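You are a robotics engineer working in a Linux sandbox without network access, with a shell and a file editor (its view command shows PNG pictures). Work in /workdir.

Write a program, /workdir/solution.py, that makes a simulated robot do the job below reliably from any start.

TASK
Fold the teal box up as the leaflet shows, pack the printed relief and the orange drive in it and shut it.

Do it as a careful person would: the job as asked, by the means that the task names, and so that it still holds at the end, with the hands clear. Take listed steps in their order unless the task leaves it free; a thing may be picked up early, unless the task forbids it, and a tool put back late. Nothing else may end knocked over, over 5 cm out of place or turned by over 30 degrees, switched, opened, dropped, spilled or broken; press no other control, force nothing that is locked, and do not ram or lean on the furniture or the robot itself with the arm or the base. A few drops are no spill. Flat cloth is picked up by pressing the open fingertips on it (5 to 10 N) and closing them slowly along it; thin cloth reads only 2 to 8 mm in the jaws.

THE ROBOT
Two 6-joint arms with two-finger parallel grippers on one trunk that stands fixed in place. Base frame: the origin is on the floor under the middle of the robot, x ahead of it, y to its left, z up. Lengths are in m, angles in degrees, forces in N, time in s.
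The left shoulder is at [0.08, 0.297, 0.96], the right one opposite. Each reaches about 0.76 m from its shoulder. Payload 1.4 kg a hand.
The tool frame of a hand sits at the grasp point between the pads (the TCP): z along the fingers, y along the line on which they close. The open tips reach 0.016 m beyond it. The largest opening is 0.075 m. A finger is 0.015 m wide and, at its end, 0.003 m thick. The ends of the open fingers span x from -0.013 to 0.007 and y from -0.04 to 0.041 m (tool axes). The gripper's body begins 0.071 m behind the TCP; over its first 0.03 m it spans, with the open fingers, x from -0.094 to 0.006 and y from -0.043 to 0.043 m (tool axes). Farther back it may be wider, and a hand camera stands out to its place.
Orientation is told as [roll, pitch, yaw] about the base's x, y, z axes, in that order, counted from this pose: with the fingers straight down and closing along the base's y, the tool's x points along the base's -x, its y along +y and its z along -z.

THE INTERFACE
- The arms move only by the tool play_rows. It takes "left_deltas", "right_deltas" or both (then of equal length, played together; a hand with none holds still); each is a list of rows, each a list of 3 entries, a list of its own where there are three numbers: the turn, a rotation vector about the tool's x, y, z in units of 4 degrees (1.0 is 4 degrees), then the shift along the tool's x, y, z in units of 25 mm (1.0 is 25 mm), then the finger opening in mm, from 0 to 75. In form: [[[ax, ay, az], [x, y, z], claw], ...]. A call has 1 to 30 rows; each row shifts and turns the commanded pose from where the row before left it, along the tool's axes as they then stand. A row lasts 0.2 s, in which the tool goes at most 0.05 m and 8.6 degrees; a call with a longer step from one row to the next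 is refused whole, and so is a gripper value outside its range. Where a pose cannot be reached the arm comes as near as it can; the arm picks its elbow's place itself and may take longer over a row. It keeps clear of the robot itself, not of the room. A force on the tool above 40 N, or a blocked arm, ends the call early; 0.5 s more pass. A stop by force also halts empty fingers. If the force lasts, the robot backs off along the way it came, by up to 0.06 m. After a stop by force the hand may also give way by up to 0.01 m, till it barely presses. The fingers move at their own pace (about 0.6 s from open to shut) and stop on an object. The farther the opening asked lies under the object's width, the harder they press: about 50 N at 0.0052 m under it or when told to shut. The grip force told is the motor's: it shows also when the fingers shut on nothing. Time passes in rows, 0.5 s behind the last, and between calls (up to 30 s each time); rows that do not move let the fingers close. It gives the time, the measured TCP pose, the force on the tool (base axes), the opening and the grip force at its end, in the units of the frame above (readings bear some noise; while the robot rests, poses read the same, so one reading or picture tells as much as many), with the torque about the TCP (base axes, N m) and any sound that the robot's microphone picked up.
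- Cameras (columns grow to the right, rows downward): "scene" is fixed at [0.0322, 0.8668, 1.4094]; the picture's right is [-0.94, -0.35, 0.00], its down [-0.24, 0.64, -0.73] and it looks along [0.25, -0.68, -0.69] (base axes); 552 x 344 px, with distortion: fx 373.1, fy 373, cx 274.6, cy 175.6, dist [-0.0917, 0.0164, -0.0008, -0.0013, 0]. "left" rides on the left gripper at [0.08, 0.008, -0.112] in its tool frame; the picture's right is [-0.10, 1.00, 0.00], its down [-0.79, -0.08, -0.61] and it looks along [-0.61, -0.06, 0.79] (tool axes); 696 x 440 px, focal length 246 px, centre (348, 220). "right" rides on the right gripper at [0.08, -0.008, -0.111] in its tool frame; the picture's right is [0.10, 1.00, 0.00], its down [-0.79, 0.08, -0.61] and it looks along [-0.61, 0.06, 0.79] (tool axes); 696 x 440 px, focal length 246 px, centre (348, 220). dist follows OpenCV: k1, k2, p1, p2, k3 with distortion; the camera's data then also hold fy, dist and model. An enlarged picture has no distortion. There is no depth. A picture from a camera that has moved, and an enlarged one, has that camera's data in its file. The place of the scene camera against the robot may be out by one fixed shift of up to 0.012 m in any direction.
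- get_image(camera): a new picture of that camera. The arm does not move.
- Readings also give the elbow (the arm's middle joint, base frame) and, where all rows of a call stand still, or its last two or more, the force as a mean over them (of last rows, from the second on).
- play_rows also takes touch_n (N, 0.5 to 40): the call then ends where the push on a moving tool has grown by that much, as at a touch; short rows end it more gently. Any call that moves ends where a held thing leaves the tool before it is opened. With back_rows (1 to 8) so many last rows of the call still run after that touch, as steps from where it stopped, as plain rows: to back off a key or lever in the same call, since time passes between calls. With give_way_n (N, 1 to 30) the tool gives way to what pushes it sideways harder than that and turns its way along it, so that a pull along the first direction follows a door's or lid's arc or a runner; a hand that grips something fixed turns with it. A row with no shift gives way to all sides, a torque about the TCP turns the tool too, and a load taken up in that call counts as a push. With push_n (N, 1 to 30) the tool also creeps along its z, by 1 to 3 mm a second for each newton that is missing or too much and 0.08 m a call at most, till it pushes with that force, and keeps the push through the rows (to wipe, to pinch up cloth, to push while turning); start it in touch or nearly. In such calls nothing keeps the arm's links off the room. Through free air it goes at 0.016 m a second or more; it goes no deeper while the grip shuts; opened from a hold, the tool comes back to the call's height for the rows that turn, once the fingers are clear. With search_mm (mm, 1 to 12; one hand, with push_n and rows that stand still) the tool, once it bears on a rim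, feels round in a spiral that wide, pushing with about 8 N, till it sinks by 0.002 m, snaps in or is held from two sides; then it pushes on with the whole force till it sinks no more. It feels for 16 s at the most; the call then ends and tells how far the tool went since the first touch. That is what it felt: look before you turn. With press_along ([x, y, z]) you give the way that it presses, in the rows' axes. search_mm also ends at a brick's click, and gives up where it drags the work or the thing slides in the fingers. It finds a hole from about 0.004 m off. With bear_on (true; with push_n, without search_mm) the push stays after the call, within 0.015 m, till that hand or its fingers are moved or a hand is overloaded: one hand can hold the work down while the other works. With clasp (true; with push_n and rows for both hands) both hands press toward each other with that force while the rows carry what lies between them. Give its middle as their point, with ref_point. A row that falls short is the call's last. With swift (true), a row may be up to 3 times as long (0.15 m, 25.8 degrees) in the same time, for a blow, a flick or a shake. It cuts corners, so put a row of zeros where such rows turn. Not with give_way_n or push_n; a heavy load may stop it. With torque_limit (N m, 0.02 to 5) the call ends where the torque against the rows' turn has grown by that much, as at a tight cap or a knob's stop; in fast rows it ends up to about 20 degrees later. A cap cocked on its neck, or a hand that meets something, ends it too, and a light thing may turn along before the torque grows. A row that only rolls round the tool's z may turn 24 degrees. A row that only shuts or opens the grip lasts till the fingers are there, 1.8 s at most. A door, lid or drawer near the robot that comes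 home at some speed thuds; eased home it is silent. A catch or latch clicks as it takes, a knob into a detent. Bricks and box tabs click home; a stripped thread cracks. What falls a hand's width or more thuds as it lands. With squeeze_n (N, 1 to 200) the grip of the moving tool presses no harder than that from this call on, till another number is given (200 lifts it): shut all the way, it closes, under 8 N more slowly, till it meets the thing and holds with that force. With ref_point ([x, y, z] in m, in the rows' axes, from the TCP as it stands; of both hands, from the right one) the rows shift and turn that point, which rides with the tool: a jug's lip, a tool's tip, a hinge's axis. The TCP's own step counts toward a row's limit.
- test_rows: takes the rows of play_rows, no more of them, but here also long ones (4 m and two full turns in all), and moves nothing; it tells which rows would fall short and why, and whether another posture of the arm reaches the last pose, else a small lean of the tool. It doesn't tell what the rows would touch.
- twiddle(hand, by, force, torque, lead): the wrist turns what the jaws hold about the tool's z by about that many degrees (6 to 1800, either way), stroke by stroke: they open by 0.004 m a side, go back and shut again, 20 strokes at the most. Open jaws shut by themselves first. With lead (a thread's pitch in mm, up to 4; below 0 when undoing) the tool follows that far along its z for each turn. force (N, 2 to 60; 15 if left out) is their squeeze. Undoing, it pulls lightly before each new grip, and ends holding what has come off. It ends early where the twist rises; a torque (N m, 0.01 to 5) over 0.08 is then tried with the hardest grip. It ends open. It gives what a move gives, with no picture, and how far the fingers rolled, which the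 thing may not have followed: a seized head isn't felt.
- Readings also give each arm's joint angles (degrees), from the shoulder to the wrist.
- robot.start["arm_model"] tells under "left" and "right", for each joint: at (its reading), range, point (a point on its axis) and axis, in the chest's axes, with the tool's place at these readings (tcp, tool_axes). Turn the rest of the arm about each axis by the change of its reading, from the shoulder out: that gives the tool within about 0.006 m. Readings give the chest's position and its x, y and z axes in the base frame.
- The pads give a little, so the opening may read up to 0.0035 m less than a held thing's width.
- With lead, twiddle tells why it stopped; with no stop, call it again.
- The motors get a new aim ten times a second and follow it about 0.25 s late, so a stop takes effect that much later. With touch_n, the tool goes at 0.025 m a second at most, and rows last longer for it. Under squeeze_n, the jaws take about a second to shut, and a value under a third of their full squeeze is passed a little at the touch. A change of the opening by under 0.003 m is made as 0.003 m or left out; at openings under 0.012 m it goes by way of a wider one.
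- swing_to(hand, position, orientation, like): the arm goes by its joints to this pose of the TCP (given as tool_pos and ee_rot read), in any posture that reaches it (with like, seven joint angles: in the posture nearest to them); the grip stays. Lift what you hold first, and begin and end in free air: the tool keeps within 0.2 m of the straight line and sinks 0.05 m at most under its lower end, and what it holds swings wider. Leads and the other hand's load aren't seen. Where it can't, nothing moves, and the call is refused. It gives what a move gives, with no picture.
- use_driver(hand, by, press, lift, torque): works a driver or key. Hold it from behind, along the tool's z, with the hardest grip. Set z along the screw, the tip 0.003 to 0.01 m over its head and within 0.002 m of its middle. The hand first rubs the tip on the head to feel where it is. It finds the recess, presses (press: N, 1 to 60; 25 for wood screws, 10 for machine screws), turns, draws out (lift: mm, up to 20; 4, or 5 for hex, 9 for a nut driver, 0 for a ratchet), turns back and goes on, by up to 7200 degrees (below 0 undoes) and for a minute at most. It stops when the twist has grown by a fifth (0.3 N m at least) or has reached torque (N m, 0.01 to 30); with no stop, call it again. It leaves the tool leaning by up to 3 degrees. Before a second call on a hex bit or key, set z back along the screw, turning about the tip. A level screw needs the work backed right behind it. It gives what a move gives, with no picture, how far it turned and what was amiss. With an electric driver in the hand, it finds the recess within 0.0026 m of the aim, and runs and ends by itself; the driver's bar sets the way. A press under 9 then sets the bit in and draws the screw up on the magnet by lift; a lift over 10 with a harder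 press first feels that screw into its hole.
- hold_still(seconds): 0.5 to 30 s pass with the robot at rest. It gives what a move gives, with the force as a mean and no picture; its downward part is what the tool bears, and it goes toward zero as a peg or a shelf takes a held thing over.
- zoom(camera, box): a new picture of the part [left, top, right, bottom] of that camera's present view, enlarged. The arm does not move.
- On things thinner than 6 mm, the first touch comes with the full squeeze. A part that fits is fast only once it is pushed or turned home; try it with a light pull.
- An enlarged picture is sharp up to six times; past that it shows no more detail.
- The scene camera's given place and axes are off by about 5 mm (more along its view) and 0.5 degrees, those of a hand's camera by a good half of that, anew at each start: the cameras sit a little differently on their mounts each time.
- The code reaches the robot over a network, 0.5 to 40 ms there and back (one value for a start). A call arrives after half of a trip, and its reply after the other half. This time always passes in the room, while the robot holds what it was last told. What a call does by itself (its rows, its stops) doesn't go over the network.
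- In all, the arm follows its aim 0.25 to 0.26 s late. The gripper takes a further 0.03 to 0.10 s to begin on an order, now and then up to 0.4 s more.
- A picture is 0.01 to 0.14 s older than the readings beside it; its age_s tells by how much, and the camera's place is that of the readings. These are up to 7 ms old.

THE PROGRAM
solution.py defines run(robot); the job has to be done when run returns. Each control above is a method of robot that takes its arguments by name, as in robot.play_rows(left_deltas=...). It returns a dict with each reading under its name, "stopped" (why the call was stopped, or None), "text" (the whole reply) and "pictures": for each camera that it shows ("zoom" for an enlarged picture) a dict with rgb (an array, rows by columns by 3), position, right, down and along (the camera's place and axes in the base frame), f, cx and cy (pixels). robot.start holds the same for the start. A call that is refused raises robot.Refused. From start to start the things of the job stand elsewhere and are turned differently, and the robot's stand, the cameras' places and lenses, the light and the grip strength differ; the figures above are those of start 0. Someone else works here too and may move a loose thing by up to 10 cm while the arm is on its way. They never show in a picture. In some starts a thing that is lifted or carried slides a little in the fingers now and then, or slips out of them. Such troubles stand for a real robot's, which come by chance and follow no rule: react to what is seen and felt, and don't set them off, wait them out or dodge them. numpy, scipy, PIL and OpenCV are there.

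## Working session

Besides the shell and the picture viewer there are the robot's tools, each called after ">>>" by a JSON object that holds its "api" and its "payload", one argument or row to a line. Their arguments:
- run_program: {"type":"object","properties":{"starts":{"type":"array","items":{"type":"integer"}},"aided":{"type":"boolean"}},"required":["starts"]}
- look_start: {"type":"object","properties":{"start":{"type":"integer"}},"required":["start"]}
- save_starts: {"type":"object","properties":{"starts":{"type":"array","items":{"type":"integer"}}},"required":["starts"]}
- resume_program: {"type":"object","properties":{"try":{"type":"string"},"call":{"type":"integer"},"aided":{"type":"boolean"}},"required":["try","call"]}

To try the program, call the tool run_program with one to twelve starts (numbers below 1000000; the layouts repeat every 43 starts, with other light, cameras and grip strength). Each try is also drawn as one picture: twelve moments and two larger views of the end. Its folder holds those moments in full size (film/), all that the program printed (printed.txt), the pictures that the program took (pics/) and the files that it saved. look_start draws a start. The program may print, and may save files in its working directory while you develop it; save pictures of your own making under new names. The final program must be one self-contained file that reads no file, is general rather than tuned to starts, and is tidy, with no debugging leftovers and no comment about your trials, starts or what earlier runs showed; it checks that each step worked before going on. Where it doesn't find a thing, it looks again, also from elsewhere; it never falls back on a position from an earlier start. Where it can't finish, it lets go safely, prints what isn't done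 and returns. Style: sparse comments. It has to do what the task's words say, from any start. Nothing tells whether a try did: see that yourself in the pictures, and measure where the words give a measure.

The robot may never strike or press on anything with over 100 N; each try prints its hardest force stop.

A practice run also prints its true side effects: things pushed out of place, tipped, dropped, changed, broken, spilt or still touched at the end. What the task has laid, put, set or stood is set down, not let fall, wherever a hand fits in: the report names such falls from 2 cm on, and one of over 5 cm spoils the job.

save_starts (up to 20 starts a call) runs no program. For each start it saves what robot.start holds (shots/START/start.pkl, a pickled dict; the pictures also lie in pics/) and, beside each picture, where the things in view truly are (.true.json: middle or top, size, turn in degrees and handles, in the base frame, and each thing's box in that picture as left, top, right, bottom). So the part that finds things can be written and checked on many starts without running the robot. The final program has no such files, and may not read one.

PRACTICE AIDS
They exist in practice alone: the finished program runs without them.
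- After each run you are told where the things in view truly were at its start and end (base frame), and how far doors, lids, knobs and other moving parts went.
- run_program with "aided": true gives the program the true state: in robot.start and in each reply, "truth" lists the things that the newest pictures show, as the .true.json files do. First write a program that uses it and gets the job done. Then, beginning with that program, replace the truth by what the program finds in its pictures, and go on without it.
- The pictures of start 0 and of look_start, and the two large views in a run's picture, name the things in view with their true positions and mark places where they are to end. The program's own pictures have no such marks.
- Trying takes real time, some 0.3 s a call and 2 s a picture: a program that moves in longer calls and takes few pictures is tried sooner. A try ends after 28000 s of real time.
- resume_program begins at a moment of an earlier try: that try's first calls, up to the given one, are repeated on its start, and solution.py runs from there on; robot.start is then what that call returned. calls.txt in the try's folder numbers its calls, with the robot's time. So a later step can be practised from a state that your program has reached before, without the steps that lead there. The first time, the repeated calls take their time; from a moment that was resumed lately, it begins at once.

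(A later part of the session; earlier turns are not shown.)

```bash
cd /workdir && cat src/a_geom.py src/b_vision.py
```

```text
"""Folds the teal mailer, packs the relief and the drive, and shuts it. Lengths are in mm."""
import cv2
import numpy as np
from numpy.linalg import inv, norm
from scipy.ndimage import map_coordinates
from scipy.optimize import least_squares
from scipy.spatial.transform import Rotation

TABLE = 740.0
X, Y, Z = np.eye(3)


class Trouble(Exception):
    pass


def sin(a):
    return np.sin(np.radians(a))


def cos(a):
    return np.cos(np.radians(a))


def atan2(y, x):
    return np.degrees(np.arctan2(y, x))


def wrap(a, period=360):
    return (a + period / 2) % period - period / 2


def unit(v):
    return np.asarray(v, float) / norm(v)


def rot(axis, a):
    x, y, z = axis
    K = np.array([[0, -z, y], [z, 0, -x], [-y, x, 0]])
    return np.eye(3) + sin(a) * K + (1 - cos(a)) * K @ K


def rotvec(R):
    return Rotation.from_matrix(R).as_rotvec(degrees=True)


def pose(p=(0, 0, 0), R=np.eye(3)):
    T = np.eye(4)
    T[:3, :3], T[:3, 3] = R, p
    return T


def shift(x):
    return pose(x[:3], Rotation.from_rotvec(x[3:], degrees=True).as_matrix())


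def unshift(T):
    return np.r_[T[:3, 3], rotvec(T[:3, :3])]


def apply(T, P):
    return np.asarray(P, float) @ T[:3, :3].T + T[:3, 3]


def mix(A, B, t):
    turn = shift(np.r_[0, 0, 0, t * rotvec(A[:3, :3].T @ B[:3, :3])])[:3, :3]
    return pose(A[:3, 3] + t * (B[:3, 3] - A[:3, 3]), A[:3, :3] @ turn)


def planar(x, y, yaw):
    return pose([x, y, TABLE], rot(Z, yaw))


def flat(T):
    return np.array([T[0, 3], T[1, 3], atan2(T[1, 0], T[0, 0])])


def raised(T, h):
    return pose(T[:3, 3] + h * Z, T[:3, :3])


def rpy(r, p, y):
    return rot(Z, y) @ rot(Y, p) @ rot(X, r) @ np.diag([-1.0, 1, -1])


def frame(z, x):
    y = unit(np.cross(z, x))
    return np.c_[np.cross(y, unit(z)), y, unit(z)]


def sample(image, px, fill=0.0):
    return map_coordinates(image, [px[..., 1], px[..., 0]], order=1, cval=fill)
from a_geom import *


class Picture:
    """An undistorted picture with its colour classes. Pixels count from the first pixel's middle."""

    def __init__(self, data):
        self.f = np.array([data['f'], data.get('fy', data['f'])])
        self.c = np.array([data['cx'], data['cy']]) - 0.5
        rgb = np.ascontiguousarray(data['rgb'])
        if data.get('dist') is not None:
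            K = np.array([[self.f[0], 0, self.c[0]], [0, self.f[1], self.c[1]], [0, 0, 1]])
            rgb = cv2.undistort(rgb, K, np.array(data['dist'], float))
        axes = np.array([data['right'], data['down'], data['along']]).T
        self.T = pose(1000 * np.array(data['position']), Rotation.from_matrix(axes).as_matrix())
        self.rgb = rgb
        r, g, b = cv2.split(cv2.GaussianBlur(rgb.astype('f4'), (0, 0), 0.5))
        self.level = 0.5 * (g + b) - 0.72 * r
        self.teal = np.clip((np.minimum(g, 1.25 * b) - r) / (g + r + 20) / 0.16 - 0.45, 0, 1)
        grey = (self.teal < 0.5) & (r - b < 0.12 * (r + b) + 6) & (r < 105)
        robot = cv2.morphologyEx(grey.astype('u1'), cv2.MORPH_OPEN, np.ones((5, 5), 'u1'))
        self.clear = 1 - cv2.dilate(robot, np.ones((3, 3), 'u1')).astype('f4')

    def project(self, T, P):
        Q = (P - T[:3, 3]) @ T[:3, :3]
        return Q[..., :2] / np.maximum(Q[..., 2:], 1) * self.f + self.c

    def rays(self, T, px):
        d = (np.asarray(px, float) - self.c) / self.f
        return np.concatenate([d, np.ones_like(d[..., :1])], -1) @ T[:3, :3].T

    def lift(self, T, px, z):
        d = self.rays(T, px)
        return T[:3, 3] + d * (z - T[2, 3]) / np.minimum(d[..., 2:], -1e-3)

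    def inside(self, px, margin=3):
        return ((px > margin) & (px < np.array(self.teal.shape[::-1]) - 1 - margin)).all(-1)


def both(half):
    return half + [(-u, v) for u, v in half[::-1]]


def blank():
    """Panels in the box's frame (u to the right, v to the lid): parent, hinge, its way out, outlines."""
    panels = {
        'base': (None, (0, 0), (0, 1), [both([(81.5, -86.6), (81.5, 86.7)])]),
        'front': ('base', (0, -86.6), (0, -1), [both([(82.2, -129.5), (82.2, -86.6)])]),
        'top': ('front', (0, -129.5), (0, -1), [both([(78.4, -136.3), (78.4, -129.5)])]),
        'inner': ('top', (0, -136.3), (0, -1), [both([(75.4, -176.6), (78.2, -136.3)])] + [
            [(s * u, v) for u, v in ((27.5, -176.6), (29, -179.5), (60, -179.5), (61.5, -176.6))] for s in (1, -1)]),
        'back': ('base', (0, 86.7), (0, 1), [both([(81, 86.7), (81, 129.7)])]),
        'lid': ('back', (0, 129.7), (0, 1), [both([(77.1, 129.7), (77.1, 292.5)])]),
        'flap': ('lid', (0, 292.5), (0, 1), [both([(71, 292.5), (60, 324.5)])])}
    for s, k in ((1, '+'), (-1, '-')):
        for name, parent, (u, v), (du, dv), outline in (
                ('side', 'base', (81.5, 0), (1, 0), [(81.5, -83.2), (123.3, -83.2), (123.3, 83.2), (81.5, 83.2)]),
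                ('front ear', 'side' + k, (0, -83.2), (0, -1),
                 [(84, -83.2), (121.6, -83.2), (121.6, -121), (112, -138.4), (84, -138.4)]),
                ('back ear', 'side' + k, (0, 83.2), (0, 1),
                 [(84, 83.2), (121.6, 83.2), (121.6, 113), (112, 132.4), (84, 132.4)]),
                ('wing', 'lid', (77.1, 0), (1, 0),
                 [(77.1, 135), (86, 138), (97, 148), (105, 160), (110.6, 172), (110.6, 270), (77.1, 283)])):
            panels[name + k] = (parent, (s * u, v), (s * du, dv), [[(s * a, b) for a, b in outline]])
    return panels


class Card:
    """The mailer as convex plates on hinges."""
    PANELS = blank()
    NAMES = list(PANELS)

    def __init__(self):
        plates = [(i, np.array(o, float)) for i, p in enumerate(self.PANELS.values()) for o in p[3]]
        self.owner = np.array([i for i, _ in plates])
        self.planes = np.tile([0, 0, 1, -1e3], (len(plates), 9, 1))
        self.cut = np.zeros((len(plates), 9), bool)
        edges = []
        for j, (i, o) in enumerate(plates):
            self.planes[j, :2] = [0, 0, 1, -3], [0, 0, -1, 0]
            for k, (a, b) in enumerate(zip(o, np.roll(o, -1, 0)), 2):
                t = unit(b - a)
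                n = np.array([t[1], -t[0]])
                n *= np.sign(n @ (a - o.mean(0)))
                self.planes[j, k] = [*n, 0, -n @ a]
                beyond = tuple((a + b) / 2 + 0.3 * n)
                self.cut[j, k] = all(cv2.pointPolygonTest(p.astype('f4'), beyond, False) < 0 for _, p in plates)
                edges += [(*(a + t * d), z, *t, 0, i, self.cut[j, k])
                          for d in np.arange(3, norm(b - a) - 2, 4) for z in (0, 3)]
        edges = np.array(edges)
        self.points, self.along = edges[:, :3], edges[:, 3:6]
        self.panel, self.sharp = edges[:, 6].astype(int), edges[:, 7] > 0

    def frames(self, angles):
        out = {None: np.eye(4)}
        for name, (parent, at, way, _) in self.PANELS.items():
            R, p = rot((way[1], -way[0], 0), angles.get(name, 0)), np.array([*at, 1.5])
            out[name] = out[parent] @ pose(p - R @ p, R)
        return np.array([out[name] for name in self.NAMES])

    def branch(self, names):
        """Tells which panels move with these hinges."""
        moved = set(names)
        for name, panel in self.PANELS.items():
            if panel[0] in moved:
                moved.add(name)
        return np.array([name in moved for name in self.NAMES])

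    def place(self, F, index):
        G = F[self.panel[index]]
        return np.einsum('nij,nj->ni', G[:, :3, :3], self.points[index]) + G[:, :3, 3]

    def cast(self, F, eye, rays, panels=None):
        """Depth of the first hit along each ray, and whether a teal face shows there."""
        depth, teal = np.full(len(rays), np.inf, 'f4'), np.zeros(len(rays), bool)
        rays = rays.T.astype('f4')
        for planes, cut, i in zip(self.planes, self.cut, self.owner):
            if panels is None or panels[i]:
                planes = planes @ inv(F[i])
                slope = planes[:, :3].astype('f4') @ rays + np.float32(1e-9)
                t = -(planes @ np.r_[eye, 1]).astype('f4')[:, None] / slope
                enter = np.where(slope < 0, t, -1)
                near = enter.max(0)
                hit = (near > 0) & (near < np.where(slope > 0, t, np.inf).min(0)) & (near < depth)
                depth[hit], teal[hit] = near[hit], ~cut[enter[:, hit].argmax(0)]
        return depth, teal

    def contour(self, pic, T, F):
        """The edge points where teal should end in the picture, and the normals out of the teal."""
        P = self.place(F, slice(None))
        px = pic.project(T, P)
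        index = np.where(pic.inside(px) & ((P - T[:3, 3]) @ T[:3, 2] > 30))[0]
        px = px[index]
        along = np.einsum('nij,nj->ni', F[self.panel[index], :3, :3], self.along[index])
        t = pic.project(T, P[index] + along) - px
        n = t[:, ::-1] * [1, -1] / (norm(t, axis=1)[:, None] + 1e-9)
        probes = px + np.array([-2, -0.12, 0.12, 2])[:, None, None] * n
        teal = self.cast(F, T[:3, 3], pic.rays(T, probes).reshape(-1, 3))[1].reshape(4, -1)
        keep = (teal[0] == teal[1]) & (teal[1] != teal[2]) & (teal[2] == teal[3])
        return index[keep], px[keep], (n * np.where(teal[1], 1, -1)[:, None])[keep]

    def slide(self, pic, T, angles, unsure, span):
        """Coarse search for the box's place on the table."""
        F = self.frames(angles)
        index, _, n = self.contour(pic, T, F)
        use = np.where(~self.branch(unsure)[self.panel[index]])[0]
        use = use[::len(use) // 220 + 1]
        P, n = self.place(F, index[use]), n[use]
        teal = cv2.GaussianBlur(pic.teal, (0, 0), 1.3)
        steps = np.arange(-span, span + 0.1, 2.5)
        grid = np.stack(np.meshgrid(steps, steps, [0.0]), -1).reshape(-1, 1, 3)
        best = (-np.inf, T)
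        for yaw in np.arange(-(span // 5), span // 5 + 1) * 1.25:
            px = pic.project(T, P @ rot(Z, yaw).T + grid)
            step = sample(teal, px - 2.2 * n) - sample(teal, px + 2.2 * n)
            score = (step * sample(pic.clear, px + 2.2 * n)).sum(1) - 0.02 * (norm(grid[:, 0], axis=1) + 3 * abs(yaw))
            if score.max() > best[0]:
                best = (score.max(), inv(pose(grid[score.argmax(), 0], rot(Z, yaw))) @ T)
        return best[1]

    def scan(self, pic, T, angles, options):
        """Picks the set of hinge angles that paints the picture best."""
        moving = self.branch(options[0])
        frames = [self.frames({**angles, **option}) for option in options]
        region = np.zeros(pic.teal.shape, 'u1')
        for F in frames:
            px = pic.project(T, self.place(F, moving[self.panel]))
            cv2.fillConvexPoly(region, cv2.convexHull(np.clip(px, -2000, 2000).astype('i4')), 1)
        rows, cols = np.nonzero(region * (pic.clear > 0))
        pick = np.random.default_rng(0).permutation(len(rows))[:7000]
        rows, cols = rows[pick], cols[pick]
        rays, seen = pic.rays(T, np.c_[cols, rows]), pic.teal[rows, cols]
        depth, teal = self.cast(frames[0], T[:3, 3], rays, ~moving)
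        costs = []
        for F in frames:
            d, t = self.cast(F, T[:3, 3], rays, moving)
            costs.append(np.abs(np.where(d < depth, t, teal) - seen).sum())
        return options[int(np.argmin(costs))]

    def search(self, pic, T, yaws):
        """The likeliest places of the flat blank in a picture, best first."""
        cell, corner = 5.0, np.array([-100, -600])
        rows, cols = np.mgrid[:300, :230]
        px = pic.project(T, np.dstack([corner[0] + cell * cols, corner[1] + cell * rows, 0 * rows + TABLE]))
        seen = sample((2 * pic.teal - 1) * pic.clear, px).astype('f4')
        found = []
        for yaw in yaws:
            shape = np.zeros((151, 151), 'u1')
            for outline in (o for panel in self.PANELS.values() for o in panel[3]):
                cv2.fillConvexPoly(shape, np.int32(16 * (outline @ rot(Z, yaw)[:2, :2].T / cell + 75)), 1, shift=4)
            pattern = 2 * shape.astype('f4') - cv2.dilate(shape, np.ones((11, 11), 'u1'))
            _, score, _, at = cv2.minMaxLoc(cv2.filter2D(seen, -1, pattern, borderType=cv2.BORDER_CONSTANT))
            found.append((score / shape.sum(), *(corner + cell * np.array(at)), yaw))
        found.sort(reverse=True)
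        rivals = [f for f in found if abs(wrap(f[3] - found[0][3])) > 150]
        return [planar(*f[1:]) for f in found[:1] + rivals[:1] if f[0] > 0.1]

    def edges(self, pic, px, n, reach):
        s = np.arange(-reach - 2, reach + 2.1, 0.5)
        line = px[:, None] + s[:, None] * n[:, None]
        level, teal, clear = sample(pic.level, line), sample(pic.teal, line), sample(pic.clear, line)
        slope = level[:, 2:-4] + level[:, 1:-5] - level[:, 4:-2] - level[:, 5:-1]
        middle, low = slope[:, 1:-1], np.minimum(teal[:, 6:-2], teal[:, 8:])
        peak = (middle >= slope[:, :-2]) & (middle >= slope[:, 2:]) & (middle > 10)
        peak &= (teal[:, :-8] > 0.7) & (low < 0.45) & (clear[:, 8:] > 0.9) & (clear[:, 4:-4] > 0.9)
        i = np.where(peak, np.abs(s[4:-4]), 99).argmin(1)
        k = np.arange(len(px))
        a, b, c = slope[k, i], slope[k, i + 1], slope[k, i + 2]
        offset = s[4:-4][i] + 0.25 * (a - c) / np.minimum(a - 2 * b + c, -1e-3)
        return px + offset[:, None] * n, peak.any(1), clear[:, len(s) // 2 - 4:len(s) // 2 + 5].min(1) > 0.9

    def refine(self, pic, T, angles, loose, reaches, spread=(20, 20, 3, 1, 1, 5)):
        """Fits the camera's place T in the box's frame and the loose hinges to the teal edges."""
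        names, angles = list(loose), dict(angles)
        prior = 1 / np.r_[spread, [loose[k] for k in names]] ** 2
        total = np.zeros(len(prior))
        for reach in reaches:
            F = self.frames(angles)
            index, px, n = self.contour(pic, T, F)
            found, ok, clear = self.edges(pic, px, n, reach)
            index, px, n, found = index[ok], px[ok], n[ok], found[ok]
            P = self.place(F, index)
            moved = [pic.project(shift(0.01 * e) @ T, P) for e in np.eye(6)]
            moved += [pic.project(T, self.place(self.frames({**angles, k: angles.get(k, 0) + 0.01}), index)) for k in names]
            J = np.array([((m - px) * n).sum(1) / 0.01 for m in moved]).T
            r0, x = ((px - found) * n).sum(1), np.zeros(len(prior))
            for _ in range(4):
                r = r0 + J @ x
                w = np.where(self.sharp[index], 1, 0.2) / (1 + (r / (0.25 * reach)) ** 2)
                H = J.T @ (J * w[:, None])
                x = -np.linalg.solve(H + np.diag(prior), J.T @ (w * r0) + prior * total)
            total += x
            T = shift(x[:6]) @ T
            angles.update({k: angles.get(k, 0) + d for k, d in zip(names, x[6:])})
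        good = np.abs(r0 + J @ x) < 1
        sd = np.sqrt(np.diag(inv(H + np.diag(prior))))
        return dict(T=T, angles=angles, count=good.sum(), share=good.sum() / max(clear.sum(), 1), H=H[:6, :6],
                    sd=dict(zip(names, sd[6:])), spread=sd[:6])

    def track(self, pic, T, angles, scans=(), span=15, slack=2.5):
        """scans: lists of options for the hinges that may have moved far."""
        unsure = [k for options in scans for k in options[0]]
        T = self.slide(pic, T, angles, unsure, span)
        loose = {k: slack for k in angles}
        if scans:
            T = self.refine(pic, T, angles, {**loose, **{k: 20 for k in unsure}}, (4, 3))['T']
            for options in scans:
                angles = {**angles, **self.scan(pic, T, angles, options)}
        return self.refine(pic, T, angles, {**loose, **{k: 5 for k in unsure}}, (6, 4, 3, 2, 2))


CARD = Card()
```

```bash
cd /workdir && cat src/c_arm.py src/d_eyes.py
```

```text
from b_vision import *


class Stopped(Trouble):
    pass


def aim(T, gap=None, force=(0, 0, 0), off=0):
    """A waypoint for the fingertips' middle, with a force to exert `off` along the closing line."""
    force = np.asarray(force, float)
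    return T, gap, np.r_[force, np.cross(off * T[:3, 1], force)]


class Arm:
    """Kinematics of one soft arm. Forces are exerted by commanding the joints' spring deflection."""
    JOINTS = [0, 1, 3, 4, 5, 6]
    STIFF = np.radians([80e3, 80e3, 80e3, 10e3, 10e3, 10e3])
    SAG = np.array([0, 65, 80, 280, 350, 0]) * 1e-6
    PLAY = np.array([0.14, 0.02, 0.02, 0.04, 0.07, 0.08])
    LAG = np.array([0.13, 0.35, 0.3, 0.22, 0.2, 0.22])
    MASS = np.array([1.3, 0.9, 0.45, 0.35, 0.7])
    TIP = pose([0, 0, 16])

    def __init__(self, start, hand):
        model = start['arm_model'][hand]
        chest = pose(1000 * np.array(start['chest position']), np.array(start['chest axes']).T)
        self.hand, self.side = hand, 1 if hand == 'left' else -1
        self.zero, self.limits = np.array(model['at'])[self.JOINTS], np.array(model['range'], float)[self.JOINTS].T
        self.pivots = apply(chest, 1000 * np.array(model['point'])[self.JOINTS])
        self.axes = np.array([unit(chest[:3, :3] @ model['axis'][j]) for j in self.JOINTS])
        tool = Rotation.from_matrix(chest[:3, :3] @ np.array(model['tool_axes']).T).as_matrix()
        self.home = pose(apply(chest, 1000 * np.array(model['tcp'])), tool)
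        self.error, self.base, self.fix = np.zeros(12), np.eye(4), np.eye(4)
        self.q, self.way = self.zero.copy(), np.zeros(6)
        self.read(start)
        self.mount = inv(self.chain(self.q)[0]) @ Picture(start['pictures'][hand]).T
        self.gap = min(self.opening, 75)
        self.adopt()

    def chain(self, q):
        R, t, pivots, axes = np.eye(3), np.zeros(3), [], []
        for p, axis, angle in zip(self.pivots, self.axes, q - self.zero):
            pivots.append(R @ p + t)
            axes.append(R @ axis)
            turn = rot(axis, angle)
            t, R = t + R @ (p - turn @ p), R @ turn
        return pose(t, R) @ self.home, np.array(pivots), np.array(axes)

    def inverse(self, T, q):
        for _ in range(50):
            F, P, A = self.chain(q)
            miss = np.r_[T[:3, 3] - F[:3, 3], 3.5 * rotvec(T[:3, :3] @ F[:3, :3].T)]
            if norm(miss) < 0.01:
                break
            J = np.vstack([np.radians(np.cross(A, F[:3, 3] - P)).T, 3.5 * A.T])
            d = np.linalg.solve(J.T @ J + 0.003 * np.eye(6), J.T @ miss)
            last, q = q, np.clip(q + d * min(1, 23 / np.abs(d).max()), *self.limits)
            if np.abs(q - last).max() < 1e-3:
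                break
        return q, norm(miss)

    def read(self, reply):
        T = pose(1000 * np.array(reply[self.hand + '_tool_pos']), rpy(*reply[self.hand + '_ee_rot']))
        q = self.inverse(T, np.array(reply[self.hand + '_joint angles'])[self.JOINTS])[0]
        self.way, self.q = np.clip(self.way + (q - self.q) / 0.2, -1, 1), q
        self.force = np.array(reply[self.hand + '_wrist_force'])
        self.opening, self.grip = 1000 * reply[self.hand + '_finger_gap'], reply[self.hand + '_grip_force']

    def adopt(self):
        """Takes the measured posture as the commanded one."""
        self.sent, self.meant = self.q.copy(), self.q.copy()
        self.wrench, self.trim = np.zeros(6), np.zeros(6)
        self.goal = self.tip(self.meant)

    def weight(self, q):
        T, P, A = self.chain(q)
        centres = np.vstack([(P[1:5] + P[2:6]) / 2, P[5] + 40 * T[:3, 2]])
        moment = np.cumsum((centres * self.MASS[:, None])[::-1], 0)[::-1]
        lever = moment - np.cumsum(self.MASS[::-1])[::-1, None] * P[1:]
        return np.r_[0, (np.cross(lever, -9.81 * Z) * A[1:]).sum(1)]

    def bent(self):
        """The present posture with the links' give and the joints' play."""
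        d = self.sent - self.q
        load = self.STIFF * np.sign(d) * np.maximum(np.abs(d) - self.LAG, 0)
        return self.q + self.SAG * (self.weight(self.q) - load) - self.PLAY * self.way

    def tip(self, q=None):
        q = self.bent() if q is None else q + self.SAG * self.weight(q)
        return self.fix @ self.base @ self.chain(q + self.error[:6])[0] @ self.TIP

    def eye(self, q=None, error=None):
        q, error = self.bent() if q is None else q, self.error if error is None else error
        return self.base @ self.chain(q + error[:6])[0] @ self.mount @ shift(error[6:])

    def joints(self, T, near):
        q, miss = self.inverse(inv(self.fix @ self.base) @ T @ inv(self.TIP), near)
        return q - self.error[:6] - self.SAG * self.weight(q), miss

    def bearing(self, p):
        return atan2(*(p - self.pivots[0])[1::-1])

    def bias(self, q, wrench):
        F, P, A = self.chain(q)
        J = np.cross(A, (F @ self.TIP)[:3, 3] - P)
        bias = (J @ wrench[:3] + A @ wrench[3:]) * (1 / self.STIFF + self.SAG)
        return bias * min(1, 103 / (norm(np.radians(bias) @ J) + 1e-9))

    def posture(self, T, wrench=np.zeros(6)):
        """Joint angles for a pose, and their margin to the limits and the trunk (below zero if out of reach)."""
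        turn = self.zero[0] + self.axes[0, 2] * (self.bearing(T[:3, 3]) - self.bearing(self.home[:3, 3]))
        for roll in (0, -85, 85):
            q, miss = self.joints(T, np.array([turn, 55, 80, 35, 90, roll]))
            if miss < 0.1:
                sent = q + self.bias(q, wrench)
                wrist = min(self.chain(k)[1][3:, 0].min() for k in (q, sent))
                return q, min(*(sent - self.limits[0]), *(self.limits[1] - sent), q[2] - 28, wrist - 228)
        return q, -miss

    def margin(self, *points):
        return min(self.posture(*(p[::2] if isinstance(p, tuple) else (p,)))[1] for p in points)

    def command(self, T, gap, wrench):
        """Joint command for a waypoint, with a lead against the joints' friction."""
        q, miss = self.joints(T, self.meant)
        if miss > 12:
            raise Stopped('the %s hand cannot reach there' % self.hand)
        if np.abs(q - self.meant).max() > 1e-3:
            self.trim = (self.LAG + self.PLAY) * np.tanh((q - self.meant) / 0.15)
        self.meant, self.goal, self.gap, self.wrench = q, T, gap, wrench
        return np.r_[np.clip(q + self.trim + self.bias(q, wrench), *self.limits), gap]

    def step(self, q0, q1):
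        return unshift(inv(self.chain(q0[:6])[0]) @ self.chain(q1[:6])[0])

    def miss(self):
        return (self.tip() - self.goal)[:3, 3]


class Mover:
    """Plays waypoints on the robot and keeps the arms' state."""

    def __init__(self, robot):
        self.robot = robot
        self.left, self.right = self.arms = Arm(robot.start, 'left'), Arm(robot.start, 'right')

    def other(self, arm):
        return self.right if arm is self.left else self.left

    def call(self, name, **arguments):
        try:
            reply = getattr(self.robot, name)(**arguments)
        except self.robot.Refused as refusal:
            raise Stopped('a call was refused: %s' % refusal)
        if 'left_tool_pos' in reply:
            for arm in self.arms:
                arm.read(reply)
        return reply

    def hold(self, seconds):
        self.call('hold_still', seconds=seconds)

    def send(self, plans, **options):
        """Turns joint commands into rows that keep within the limits of a row."""
        rows, ends = {arm: [] for arm in plans}, {arm: [] for arm in plans}
        last = {arm: np.r_[arm.sent, plan[0][6]] for arm, plan in plans.items()}
        for commands in zip(*plans.values()):
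            steps = [arm.step(last[arm], c) for arm, c in zip(plans, commands)]
            n = int(max(max(norm(s[:3]) / 46, norm(s[3:]) / 8) for s in steps)) + 1
            for arm, c in zip(plans, commands):
                for q in np.linspace(last[arm], c, n + 1)[1:]:
                    s = arm.step(last[arm], q)
                    rows[arm].append([(s[3:] / 4).tolist(), (s[:3] / 25).tolist(), float(np.clip(q[6], 0, 75))])
                    ends[arm].append(q[:6])
                    last[arm] = q
        for i in range(0, len(rows[arm]), 30):
            for arm in plans:
                arm.sent = ends[arm][i:i + 30][-1]
            reply = self.call('play_rows', **{arm.hand + '_deltas': rows[arm][i:i + 30] for arm in plans}, **options)
            if reply.get('stopped') or 'out of reach' in reply.get('text', ''):
                for arm in plans:
                    arm.adopt()
                raise Stopped('a move was cut short: %s' % (reply.get('stopped') or 'out of reach'))

    def go(self, arm, *way, pace=35, **options):
        """Moves along straight lines through the waypoints, at most `pace` mm a row."""
        plan = []
        for point in way:
            T, gap, wrench = point if isinstance(point, tuple) else aim(point)
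            T0, gap0, wrench0 = arm.goal, arm.gap, arm.wrench
            gap = gap0 if gap is None else gap
            d = unshift(inv(T0) @ T)
            n = int(max(norm(d[:3]) / pace, norm(d[3:]) / 7, norm((wrench - wrench0)[:3]) / 5) - 1e-6) + 1
            for t in np.arange(1, n + 1) / n:
                plan.append(arm.command(mix(T0, T, t), gap0 + t * (gap - gap0), wrench0 + t * (wrench - wrench0)))
        self.send({arm: plan}, **options)

    def travel(self, arm, point, gap=None):
        """Goes to a pose by the joints, never lower than the lower end."""
        T, gap = point[:2] if isinstance(point, tuple) else (point, gap)
        q0, q1 = arm.meant, arm.posture(T)[0]
        fine = [arm.tip(q) for q in np.linspace(q0, q1, int(np.abs(q1 - q0).max() / 1.5) + 2)]
        floor, way = min(fine[0][2, 3], T[2, 3]), [fine[0]]
        for P, after in zip(fine[1:], fine[2:]):
            d = unshift(inv(way[-1]) @ after)
            if norm(d[:3]) > 38 or norm(d[3:]) > 6.9:
                way.append(raised(P, max(floor - P[2, 3], 0)))
        self.go(arm, *[aim(P, gap) for P in way[1:] + [T]], pace=44)
        self.resync(arm)

    def resync(self, arm):
        """In free air: mends the record of the command where a stop has changed it."""
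        if np.abs(arm.q + arm.LAG * arm.way - arm.sent).max() > 1.3:
            goal, gap = arm.goal, arm.gap
            arm.adopt()
            arm.sent = arm.q + arm.LAG * arm.way
            self.go(arm, aim(goal, gap))

    def settle(self, arm, within=1.5):
        """In free air: trims the command until the tips are where they should be."""
        self.resync(arm)
        for _ in range(2):
            if norm(arm.miss()) > within:
                arm.trim = np.clip(arm.trim + 0.8 * (arm.meant - arm.q + arm.PLAY * arm.way), -1.1, 1.1)
                self.send({arm: [np.r_[np.clip(arm.meant + arm.trim, *arm.limits), arm.gap]]})
from c_arm import *


class Watcher(Mover):
    """Keeps the box's place and hinge angles up to date from the hand cameras."""

    def __init__(self, robot):
        super().__init__(robot)
        self.box, self.angles = None, {}

    def picture(self, camera):
        return Picture(self.call('get_image', camera=camera)['pictures'][camera])

    def look(self, arm, *scans, span=15):
        """Each scan is (hinge, low, high) or a list of options for hinges that may have moved far."""
        scans = [[{s[0]: a} for a in np.arange(s[1], s[2] + 1, 3)] if isinstance(s, tuple) else s for s in scans]
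        for wider in (0, 25):
            pic = self.picture(arm.hand)
            eye = arm.eye()
            fit = CARD.track(pic, inv(self.box) @ eye, self.angles, scans, span + wider)
            if fit['count'] >= 35 and fit['share'] >= 0.55:
                break
        else:
            raise Trouble('the box is not where it was expected')
        seen = eye @ inv(fit['T'])
        self.box = planar(*flat(seen))
        arm.fix = self.box @ inv(seen)
        arm.goal = arm.tip(arm.meant)
        self.angles = {k: max(a, 0) for k, a in fit['angles'].items()}
        return fit

    def facing(self, arm, p, lean=0, turn=0, roll=0):
        """A pose with the fingers down at p, leaning away from the arm's foot."""
        return pose(p, rot(Z, arm.bearing(p)) @ rpy(roll, -lean, 0) @ rot(Z, turn))

    def park(self, arm):
        self.travel(arm, self.facing(arm, np.array([290, 430 * arm.side, TABLE + 190])), 75)

    def sight(self, arm, yaws, pic=None):
        """Finds the flat blank anywhere in this hand's picture."""
        pic = pic or self.picture(arm.hand)
        fits = [CARD.refine(pic, inv(B) @ arm.eye(), {}, {}, (16, 12, 9, 6, 4, 3, 2, 2), (40, 40, 30, 5, 5, 8))
                for B in CARD.search(pic, arm.eye(), yaws)]
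        return max((f for f in fits if f['count'] > 70 and f['share'] > 0.7), key=lambda f: f['count'], default=None)

    def find_box(self):
        arm = self.left
        yaws, spots = np.arange(-180, 180, 4), [(420, 220), (330, 30), (340, 360), (340, 190)]
        fit = self.sight(arm, yaws, Picture(self.robot.start['pictures'][arm.hand]))
        while not fit:
            if not spots:
                raise Trouble('the flat box is not to be seen')
            self.travel(arm, pose([*spots.pop(), TABLE + 260], rpy(0, -8, 0)), 75)
            fit = self.sight(arm, yaws)
        self.box = planar(*flat(arm.eye() @ inv(fit['T'])))
        return [(arm.bent(), fit)]

    def calibrate(self, arm, views):
        """Finds the arm's joint and camera errors from views of the flat blank."""
        spots = apply(self.box, [[0, v, 0] for v in range(-60, 200, 20)])
        spot = spots[norm(spots[:, :2] - [380, 170 * arm.side], axis=1).argmin()]
        foot, known = arm.pivots[0] * [1, 1, 0], self.box
        out = unit(spot * [1, 1, 0] - foot)
        for back, height, lean, turn, roll in ((50, 150, 8, 0, 0), (120, 160, 5, 55, 0), (80, 105, 20, 20, -25),
                                               (80, 105, 20, -20, 25), (120, 125, 12, -55, 0)):
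            for r in np.arange(min((spot - foot) @ out - back, 370 / max(out[0], 0.8)), 150, -10):
                T = self.facing(arm, foot + r * out + (TABLE + height) * Z, lean, turn, roll)
                if arm.margin(T) > 6:
                    self.travel(arm, T, 75)
                    fit = self.sight(arm, flat(self.box)[2] + np.arange(-12, 13, 3))
                    if fit:
                        views.append((arm.bent(), fit))
                        known = self.adjust(arm, views, known)
                    break
        if len(views) < 3:
            raise Trouble('the %s hand cannot see the box' % arm.hand)
        if arm is self.left:
            self.box = planar(*flat(known))
        arm.base = self.box @ inv(known)
        arm.goal = arm.tip(arm.meant)

    def adjust(self, arm, views, box):
        """Fits the arm's errors and the box's place, as this arm would read it, to the views."""
        spread = np.array([1, 1, 1, 2.5, 2.5, 2.5, 2, 2, 3, 0.25, 0.25, 0.25, 99, 99, 3, 0.4, 0.4, 99])
        level = planar(*flat(box))
        roots = [np.linalg.cholesky(fit['H'] + 1e-6 * np.eye(6)).T / np.sqrt(fit['count']) / 0.2 for _, fit in views]

        def residuals(x):
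            into = inv(level @ shift(x[12:]))
            misfit = [root @ unshift(into @ arm.eye(q, x[:12]) @ inv(fit['T'])) for root, (q, fit) in zip(roots, views)]
            return np.r_[np.ravel(misfit), x / spread]

        x = least_squares(residuals, np.r_[arm.error, np.zeros(6)], loss='soft_l1', f_scale=3).x
        arm.error = x[:12]
        arm.goal = arm.tip(arm.meant)
        return level @ shift(x[12:])

    def angle(self, *names):
        return sum(self.angles.get(name, 0) for name in names)


class Crease:
    """Hand poses in the plane across a crease: s runs outward from it, z up from the table."""

    def __init__(self, job, arm, at, way, flip=None):
        self.job, self.arm, self.origin, self.way = job, arm, np.r_[at, 0.0], np.r_[way, 0.0]
        self.flip, self.lean = flip, 0

    def tips(self, s, z, roll, gap, force=(0, 0), outer=False, shut=None):
        """Puts the inner (or outer) fingertip at s, z; a positive roll lifts the outer one."""
        across = self.way * cos(roll) + Z * sin(roll)
        R = frame(self.way * sin(roll) - Z * cos(roll), self.flip * np.cross(Z, self.way)) @ rot(Y, -self.lean)
        half = -gap / 2 if outer else gap / 2
        T = self.job.box @ pose(self.origin + s * self.way + z * Z + half * across, R)
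        push = self.job.box[:3, :3] @ (force[0] * self.way + force[1] * Z)
        return aim(T, gap if shut is None else shut, push, -half * np.sign(R[:, 1] @ across))

    def where(self):
        """Measured (s, z) of the inner and the outer fingertip."""
        T = inv(self.job.box) @ self.arm.tip()
        half = T[:3, 1] * np.sign(T[:3, 1] @ self.way) * self.arm.opening / 2
        return (T[:3, 3] - self.origin + [-half, half]) @ np.c_[self.way, Z]
```

```bash
cd /workdir && cat src/e_fold.py dev.py chk.sh
```

```text
from d_eyes import *


def ray(a):
    return np.array([cos(a), sin(a)])


class Folder(Watcher):
    """The hand moves that bend the card."""

    def note(self, *words):
        pass

    def lift(self, arm, height, gap=None):
        self.go(arm, aim(arm.goal, gap), raised(arm.goal, max(TABLE + height - arm.goal[2, 3], 1)))

    def drag(self, arm, goal, press=11):
        """Slides the box with the open fingertips. It turns only while it slides, hence the loops."""
        move, turn = goal @ inv(self.box), wrap(flat(goal)[2] - flat(self.box)[2])
        spots = (0, 40, -30, 108, 180, 230) if not self.angles else (0, 25, -15)
        options = [self.facing(arm, apply(self.box, [0, v, 3]), lean, -turn / 2 * (lean == 0))
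                   for lean in (0, 12, 24, 36, 48) for v in spots]
        T = next((T for T in options if arm.margin(aim(T, 0, -press * Z), aim(move @ T, 0, -press * Z), raised(T, 80)) > 8), None)
        if T is None:
            raise Trouble('the box is out of reach')
        G = move @ T
        self.travel(arm, raised(T, 80), 75)
        self.go(arm, raised(T, 8))
        self.settle(arm, 3)
        self.go(arm, T, aim(T, 75, -press * Z), pace=4)
        before, length = arm.tip(), norm((G - T)[:3, 3])
        loops = max(np.ceil((5 * abs(turn) - length - 12) / 75), 0)
        t = np.linspace(0, 1, int((length + 75 * loops) / 9) + 3)
        path = [pose([0, 12 * sin(360 * loops * k), 0]) @ pose([12 * (cos(360 * loops * k) - 1), 0, 0]) @ mix(T, G, k) for k in t]
        pulls = [0.35 * press * unit((B - A)[:3, 3] + 1e-6) - press * Z for A, B in zip(path, path[1:])]
        self.go(arm, *[aim(P, 75, f) for P, f in zip(path[:1] + path[1:], pulls[:1] + pulls)], aim(G, 75, -press * Z))
        self.box = planar(*flat(arm.tip() @ inv(before) @ self.box))
        self.go(arm, G, raised(G, 110))
        self.look(arm, span=25)

    def place(self, arm, goal, within=6):
        for _ in range(4):
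            off = flat(goal) - flat(self.box)
            if abs(off[0]) < within and abs(off[1]) < 2.5 * within and abs(wrap(off[2])) < within / 2:
                return
            self.drag(arm, goal)

    def pin(self, arm, u, v, press, lean=35):
        """Holds the card down with the shut fingertips."""
        options = [self.facing(arm, apply(self.box, [u, v, 3]), lean + k) for k in (0, -5, 5, -10, 10, -15, 15, -20)]
        T = next((T for T in options if arm.margin(aim(T, 0, -press * Z), raised(T, 90)) > 4), options[0])
        self.travel(arm, raised(T, 90), 0)
        self.go(arm, raised(T, 10))
        self.settle(arm, 3)
        self.go(arm, T, aim(T, 0, -press * Z), pace=4)

    def land(self, c, d, roll, height):
        self.go(c.arm, c.tips(-d, height, roll, 75))
        self.settle(c.arm)
        self.go(c.arm, c.tips(-d, 7, roll, 75), pace=9)

    def pinch(self, c, length, angle, press=22, top=28):
        """Bends a flap further: one tip bears on the box, the other pad catches the edge, the hand rolls."""
        arm, fresh, origin = c.arm, angle < 7, c.origin
        d, start = min(69 - length * cos(angle), 44), -3.2 if fresh else -1
        gap = d + length * cos(angle) + 1.5 * sin(angle)

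        def bear(roll, gap, shut=None, force=press):
            return c.tips(-d, 3, roll, gap, (0, -force), shut=shut)

        self.land(c, d, start, length * sin(angle) + 12)
        self.go(arm, bear(start, 75, force=0), bear(start, 75, force=5), bear(start, 75),
                *[bear(start, gap, gap - (12 if fresh else 8))] * 4, pace=2, squeeze_n=14 if fresh else 5)
        self.note(c, 'sq')
        c.origin = origin + (c.where()[0] + [d, -3]) @ [c.way, Z]
        lever = d if fresh else d + np.clip(arm.opening - gap, -6, 6)
        height = 0 if fresh else length * sin(angle) - 1.5 - 1.5 * cos(angle) + arm.opening * sin(1)
        way = []
        for roll in (-2.8, -2.4, -2, -1.6, -1.2, -0.6, 0, 2, 7, 14, 21, top) if fresh else (*np.linspace(2, top, 9), top):
            rise = min(lever * sin(max(roll, 0)) + height + 1.5 * cos(roll), 0.9 * length)
            gap = lever * cos(roll) + np.sqrt(length ** 2 - rise ** 2) + 1.5 * sin(angle) - 1 - 2.5 * roll / top
            way.append(bear(roll, min(gap, arm.opening), gap - (9 if fresh else 0)))
        self.go(arm, *way, squeeze_n=14)
        self.note(c, 'roll')
        if rise > 0.82 * length:
            last = (lever * sin(135) + 1.5) / sin(135 - top) - 2
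            self.go(arm, *[bear(top, g) for g in np.linspace(gap, last, 7)], squeeze_n=20)
            self.note(c, 'over')
        if not fresh:
            self.hold(3)
        gap = arm.opening
        self.go(arm, bear(top, min(gap + 10, 75), min(gap + 20, 75), 12), bear(top, min(gap + 20, 75), min(gap + 35, 75), 10),
                bear(top - 4, 65, 70, 8), bear(top / 2, 75, 75, 6), c.tips(-d, 4, 7, 75, (0, -2)), c.tips(-d, 12, 0, 75))
        c.origin = origin

    def overfold(self, c, length, angle, end, seconds, press=18):
        """Closes the jaws over a standing flap, to lay it in past the upright."""
        edge, r = length * cos(angle) + 1.5, 0.7 * length
        d = min(68 - edge, 56)

        def bear(roll, gap, force=press):
            return c.tips(-d, 3, roll, gap, (0, -force))

        self.land(c, d, 0, length + 10)
        self.go(c.arm, bear(0, 75, 0), bear(0, 75), pace=2, squeeze_n=30)
        way = [bear(0, gap) for gap in np.arange(d + edge, d + 3, -5)]
        for a in np.linspace(95, end, int((end - 95) / 7) + 2):
            s, z = [d, -1.5] + r * ray(a) + 1.5 * ray(a - 90)
            roll = min(atan2(z, s), 0.7 * (a - 90), 28)
            gap = (d * sin(a) + 1.5 + 1.5 * cos(a)) / sin(a - roll) if roll < atan2(z, s) else np.hypot(s, z)
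            way.append(bear(roll, gap))
        self.go(c.arm, *way)
        self.note(c, 'overfold')
        self.hold(seconds)
        self.go(c.arm, bear(0.7 * roll, gap + 15, 10), bear(0.3 * roll, 70, 8), c.tips(-d, 8, 0, 75))

    def raise_flap(self, c, name, length, wanted, end, seconds):
        self.angles.setdefault(name, 0)
        self.lift(c.arm, 70)
        self.travel(c.arm, c.tips(-45, 75, 0, 75))
        self.look(c.arm, (name, 0, 110))
        for _ in range(9):
            angle = self.angles[name]
            if angle >= wanted:
                return
            if angle < 48:
                self.pinch(c, length, angle)
            else:
                self.overfold(c, length, angle, end, seconds)
            self.go(c.arm, raised(c.arm.goal, 45), c.tips(-45, 75, 0, 75))
            self.look(c.arm, (name, 0, 110))
            if angle >= 48 and self.angles[name] > wanted - 8:
                return
        raise Trouble('the %s does not stand up' % name[:-1])

    def push_ear(self, arm, su, sv, end=145, r=36):
        """Sweeps an ear inward with the shut fingers."""
        side, v = self.angle('side+' if su > 0 else 'side-'), sv * Y
        up, inward = su * cos(side) * X + sin(side) * Z, cos(side) * Z - su * sin(side) * X
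        hinge = np.array([81.5 * su, 83.2 * sv, 1.5]) + 14 * up

        def at(a, lean, back=0):
            p = apply(self.box, hinge + r * (cos(a) * v + sin(a) * inward) + (6 + back) * (sin(a) * v - cos(a) * inward))
            return self.facing(arm, p, lean, -np.clip(wrap(sv * 90 + flat(self.box)[2] - arm.bearing(p)), -104, 104))

        lean = next((k for k in (0, 8, 16, 24, 32) if arm.margin(*[at(a, k) for a in (0, 45, 90, end)]) > 5), 40)
        start = at(0, lean, 16 + 34 * max(su * (inv(self.box) @ at(0, lean))[0, 0], 0))
        self.travel(arm, raised(start, 60), 0)
        self.go(arm, start)
        self.settle(arm, 2.5)
        self.go(arm, *[at(a, lean) for a in np.linspace(0, end, 15)])
        self.note(None, 'ear %d' % lean)
        self.hold(2)
        self.go(arm, *[at(a, lean) for a in np.linspace(end, 60, 6)], raised(at(60, lean), 85))

    def fold_ears(self, arm, sv):
        helper = self.other(arm)
        self.park(arm)
        self.pin(helper, 0, -105 * sv, 12)
        for su, k in ((1, '+'), (-1, '-')):
            name = ('back ear' if sv > 0 else 'front ear') + k
            for _ in range(3):
                if self.angle(name) < 65:
                    self.push_ear(arm, su, sv)
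                    self.look(arm, (name, 0, 120))
            if self.angle(name) < 55:
                raise Trouble('an ear does not stay in')
        self.lift(helper, 100)
import sys,glob,pickle,json,time
sys.path.insert(0,'/workdir/src')
import importlib,os
top=importlib.import_module(sorted(os.path.basename(f)[:-3] for f in glob.glob('/workdir/src/?_*.py'))[-1])
globals().update({k:v for k,v in vars(top).items() if not k.startswith('__')})
np.set_printoptions(linewidth=200,suppress=True,precision=1)
NM={'front wall':'front','wall top':'top','inner wall':'inner','back wall':'back','lid':'lid','lid flap':'flap','left side':'side-','right side':'side+','left front ear':'front ear-','right front ear':'front ear+','left back ear':'back ear-','right back ear':'back ear+','left lid wing':'wing-','right lid wing':'wing+'}
SH={k:(''.join(w[0] for w in k.rstrip('+-').split())+k[-1] if k[-1] in'+-' else k[:3]) for k in NM.values()}
Base=globals().get('Job',Folder)
class Dev(Base):
    n=0
    def __init__(s,robot):
        s.truth={};s.tr={};s.take(robot.start);s.mock=type(robot).__name__=='Mock';s.clock=0;super().__init__(robot)
    def take(s,r):
        for t in r.get('truth',[]):
            k=t['name'].replace('teal box ','');s.truth[k]=t
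            if k in NM: s.tr[NM[k]]=t['now']
    def call(s,name,**k):
        r=super().call(name,**k);s.take(r);s.n+=1;s.clock=r.get('clock',s.clock)
        if r.get('stopped') or 'out of reach' in r.get('text',''): print(s.n,'STOP',(r.get('stopped') or r['text'][r['text'].find('out of reach')-11:])[:200])
        for k in r:
            if 'sound' in k or 'heard' in k: print(s.n,'SOUND',r[k])
        if not s.mock: pickle.dump({k:v for k,v in s.__dict__.items() if k!='robot'},open('state%d.pkl'%s.n,'wb'))
        return r
    def trueB(s): t=s.truth['teal box'];return np.array([t['centre'][0]*1000,t['centre'][1]*1000,t['yaw']])
    def ang(s,*names): return ' '.join('%s=%.0f'%(SH[k],s.tr[k]) for k in (names or s.tr) if k in s.tr and abs(s.tr[k])>.5)
    def look(s,arm,*scans,**k):
        if s.mock: s.n+=1;return s.robot.look(s,arm,scans)
        f=super().look(arm,*scans,**k)
        names=[x for sc in scans for x in([sc[0]] if isinstance(sc,tuple) else sc[0])]
        names+=[k for k in s.tr if k not in names and abs(s.tr[k]-s.angle(k))>5]
        print(s.n,'look',arm.hand[0],f['count'],'%.2f'%f['share'],flat(s.box),flat(s.box)-s.trueB() if s.truth else '',' '.join('%s=%.0f/%.0f'%(SH[k],s.angle(k),s.tr.get(k,-1)) for k in names))
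        pickle.dump({k:v for k,v in s.__dict__.items() if k!='robot'},open('state%d.pkl'%s.n,'wb'))
        return f
    def st(s,c,tag,*names):
        a=c.arm;w=c.where()
        print(s.n,tag,'in',w[0],'out',w[1],'F',a.force,'gap %.1f %.0f'%(a.opening,a.grip),s.ang(*names))
    def note(s,c,tag,*names):
        if c: s.st(c,tag,*getattr(s,'show',()))
        else: print(s.n,tag,s.ang())
    def sight(s,arm,yaws,pic=None):
        if s.mock and pic is None: return dict(T=inv(s.box)@arm.eye(),H=np.eye(6)*1000,count=200,share=1)
        f=super().sight(arm,yaws,pic);print(s.n,'sight',f and (f['count'],round(f['share'],2)));return f
    def shot(s,w=60,p=None):
        c=s.robot.start['pictures'].get('scene') if not hasattr(s,'cam0') else s.cam0
        pic=Picture(dict(c,rgb=np.zeros((8,8,3),'u1')));x,y=pic.project(pic.T,s.box[:3,3] if p is None else p)
        x=np.clip(x,w,552-w);y=np.clip(y,w*.62,344-w*.62)
        return s.call('zoom',camera='scene',box=[int(x-w),int(y-w*.62),int(x+w),int(y+w*.62)])
def rundir(run): return glob.glob('/workdir/runs/%03d_*'%run)[0]
def back(robot,run,n):
    s=Dev.__new__(Dev);s.__dict__=pickle.load(open(rundir(run)+'/state%d.pkl'%n,'rb'));s.robot=robot;s.mock=type(robot).__name__=='Mock'
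    s.cam0=pickle.load(open('/workdir/shots/%d/start.pkl'%(int(rundir(run).split('start')[1])%43),'rb'))['pictures']['scene'];s.cam0['rgb']=None
    if s.mock and hasattr(robot,'sync'): robot.sync(s)
    return s
def getpic(f):
    p=json.load(open(f+'.json'));p['rgb']=cv2.imread(f+'.png')[:,:,::-1].copy();return p
def balls(a):
    T=a.goal;g=a.gap/2;B=[]
    for sy in (1,-1):
        for h,r,xs in ((4,5,(0,)),(14,7,(-1,-11)),(28,8,(-2,-14,-26)),(44,11,(-5,-22,-40)),(62,14,(-8,-32,-56,-78))): B+=[(x,sy*(g+r*.6),-h,r) for x in xs]
    B+=[(x,y,-100,20) for x in (-12,-44,-76) for y in (-30,0,30)]+[(-44,0,z,36) for z in (-135,-170,-205)]+[(80,0,-128,22),(45,0,-140,12),(10,0,-150,12)]
    B=np.array(B,float);F,P,A=a.chain(a.meant)
    arm=[np.r_[P[3],50],np.r_[P[4],45]]+[np.r_[P[3]+(P[2]-P[3])*t,42] for t in (.25,.5,.75,1)]
    return np.vstack([np.c_[apply(T,B[:,:3]),B[:,3]],arm])
def apart(s):
    A,C=balls(s.left),balls(s.right);return (norm(A[:,None,:3]-C[:,:3],axis=2)-A[:,None,3]-C[:,3]).min()
python3 mock2.py ${1:-13} $2 2>&1| grep -E "Error|Refused|^time|Trouble|Stopped|line [0-9]+, in|not done" | tail -8
```

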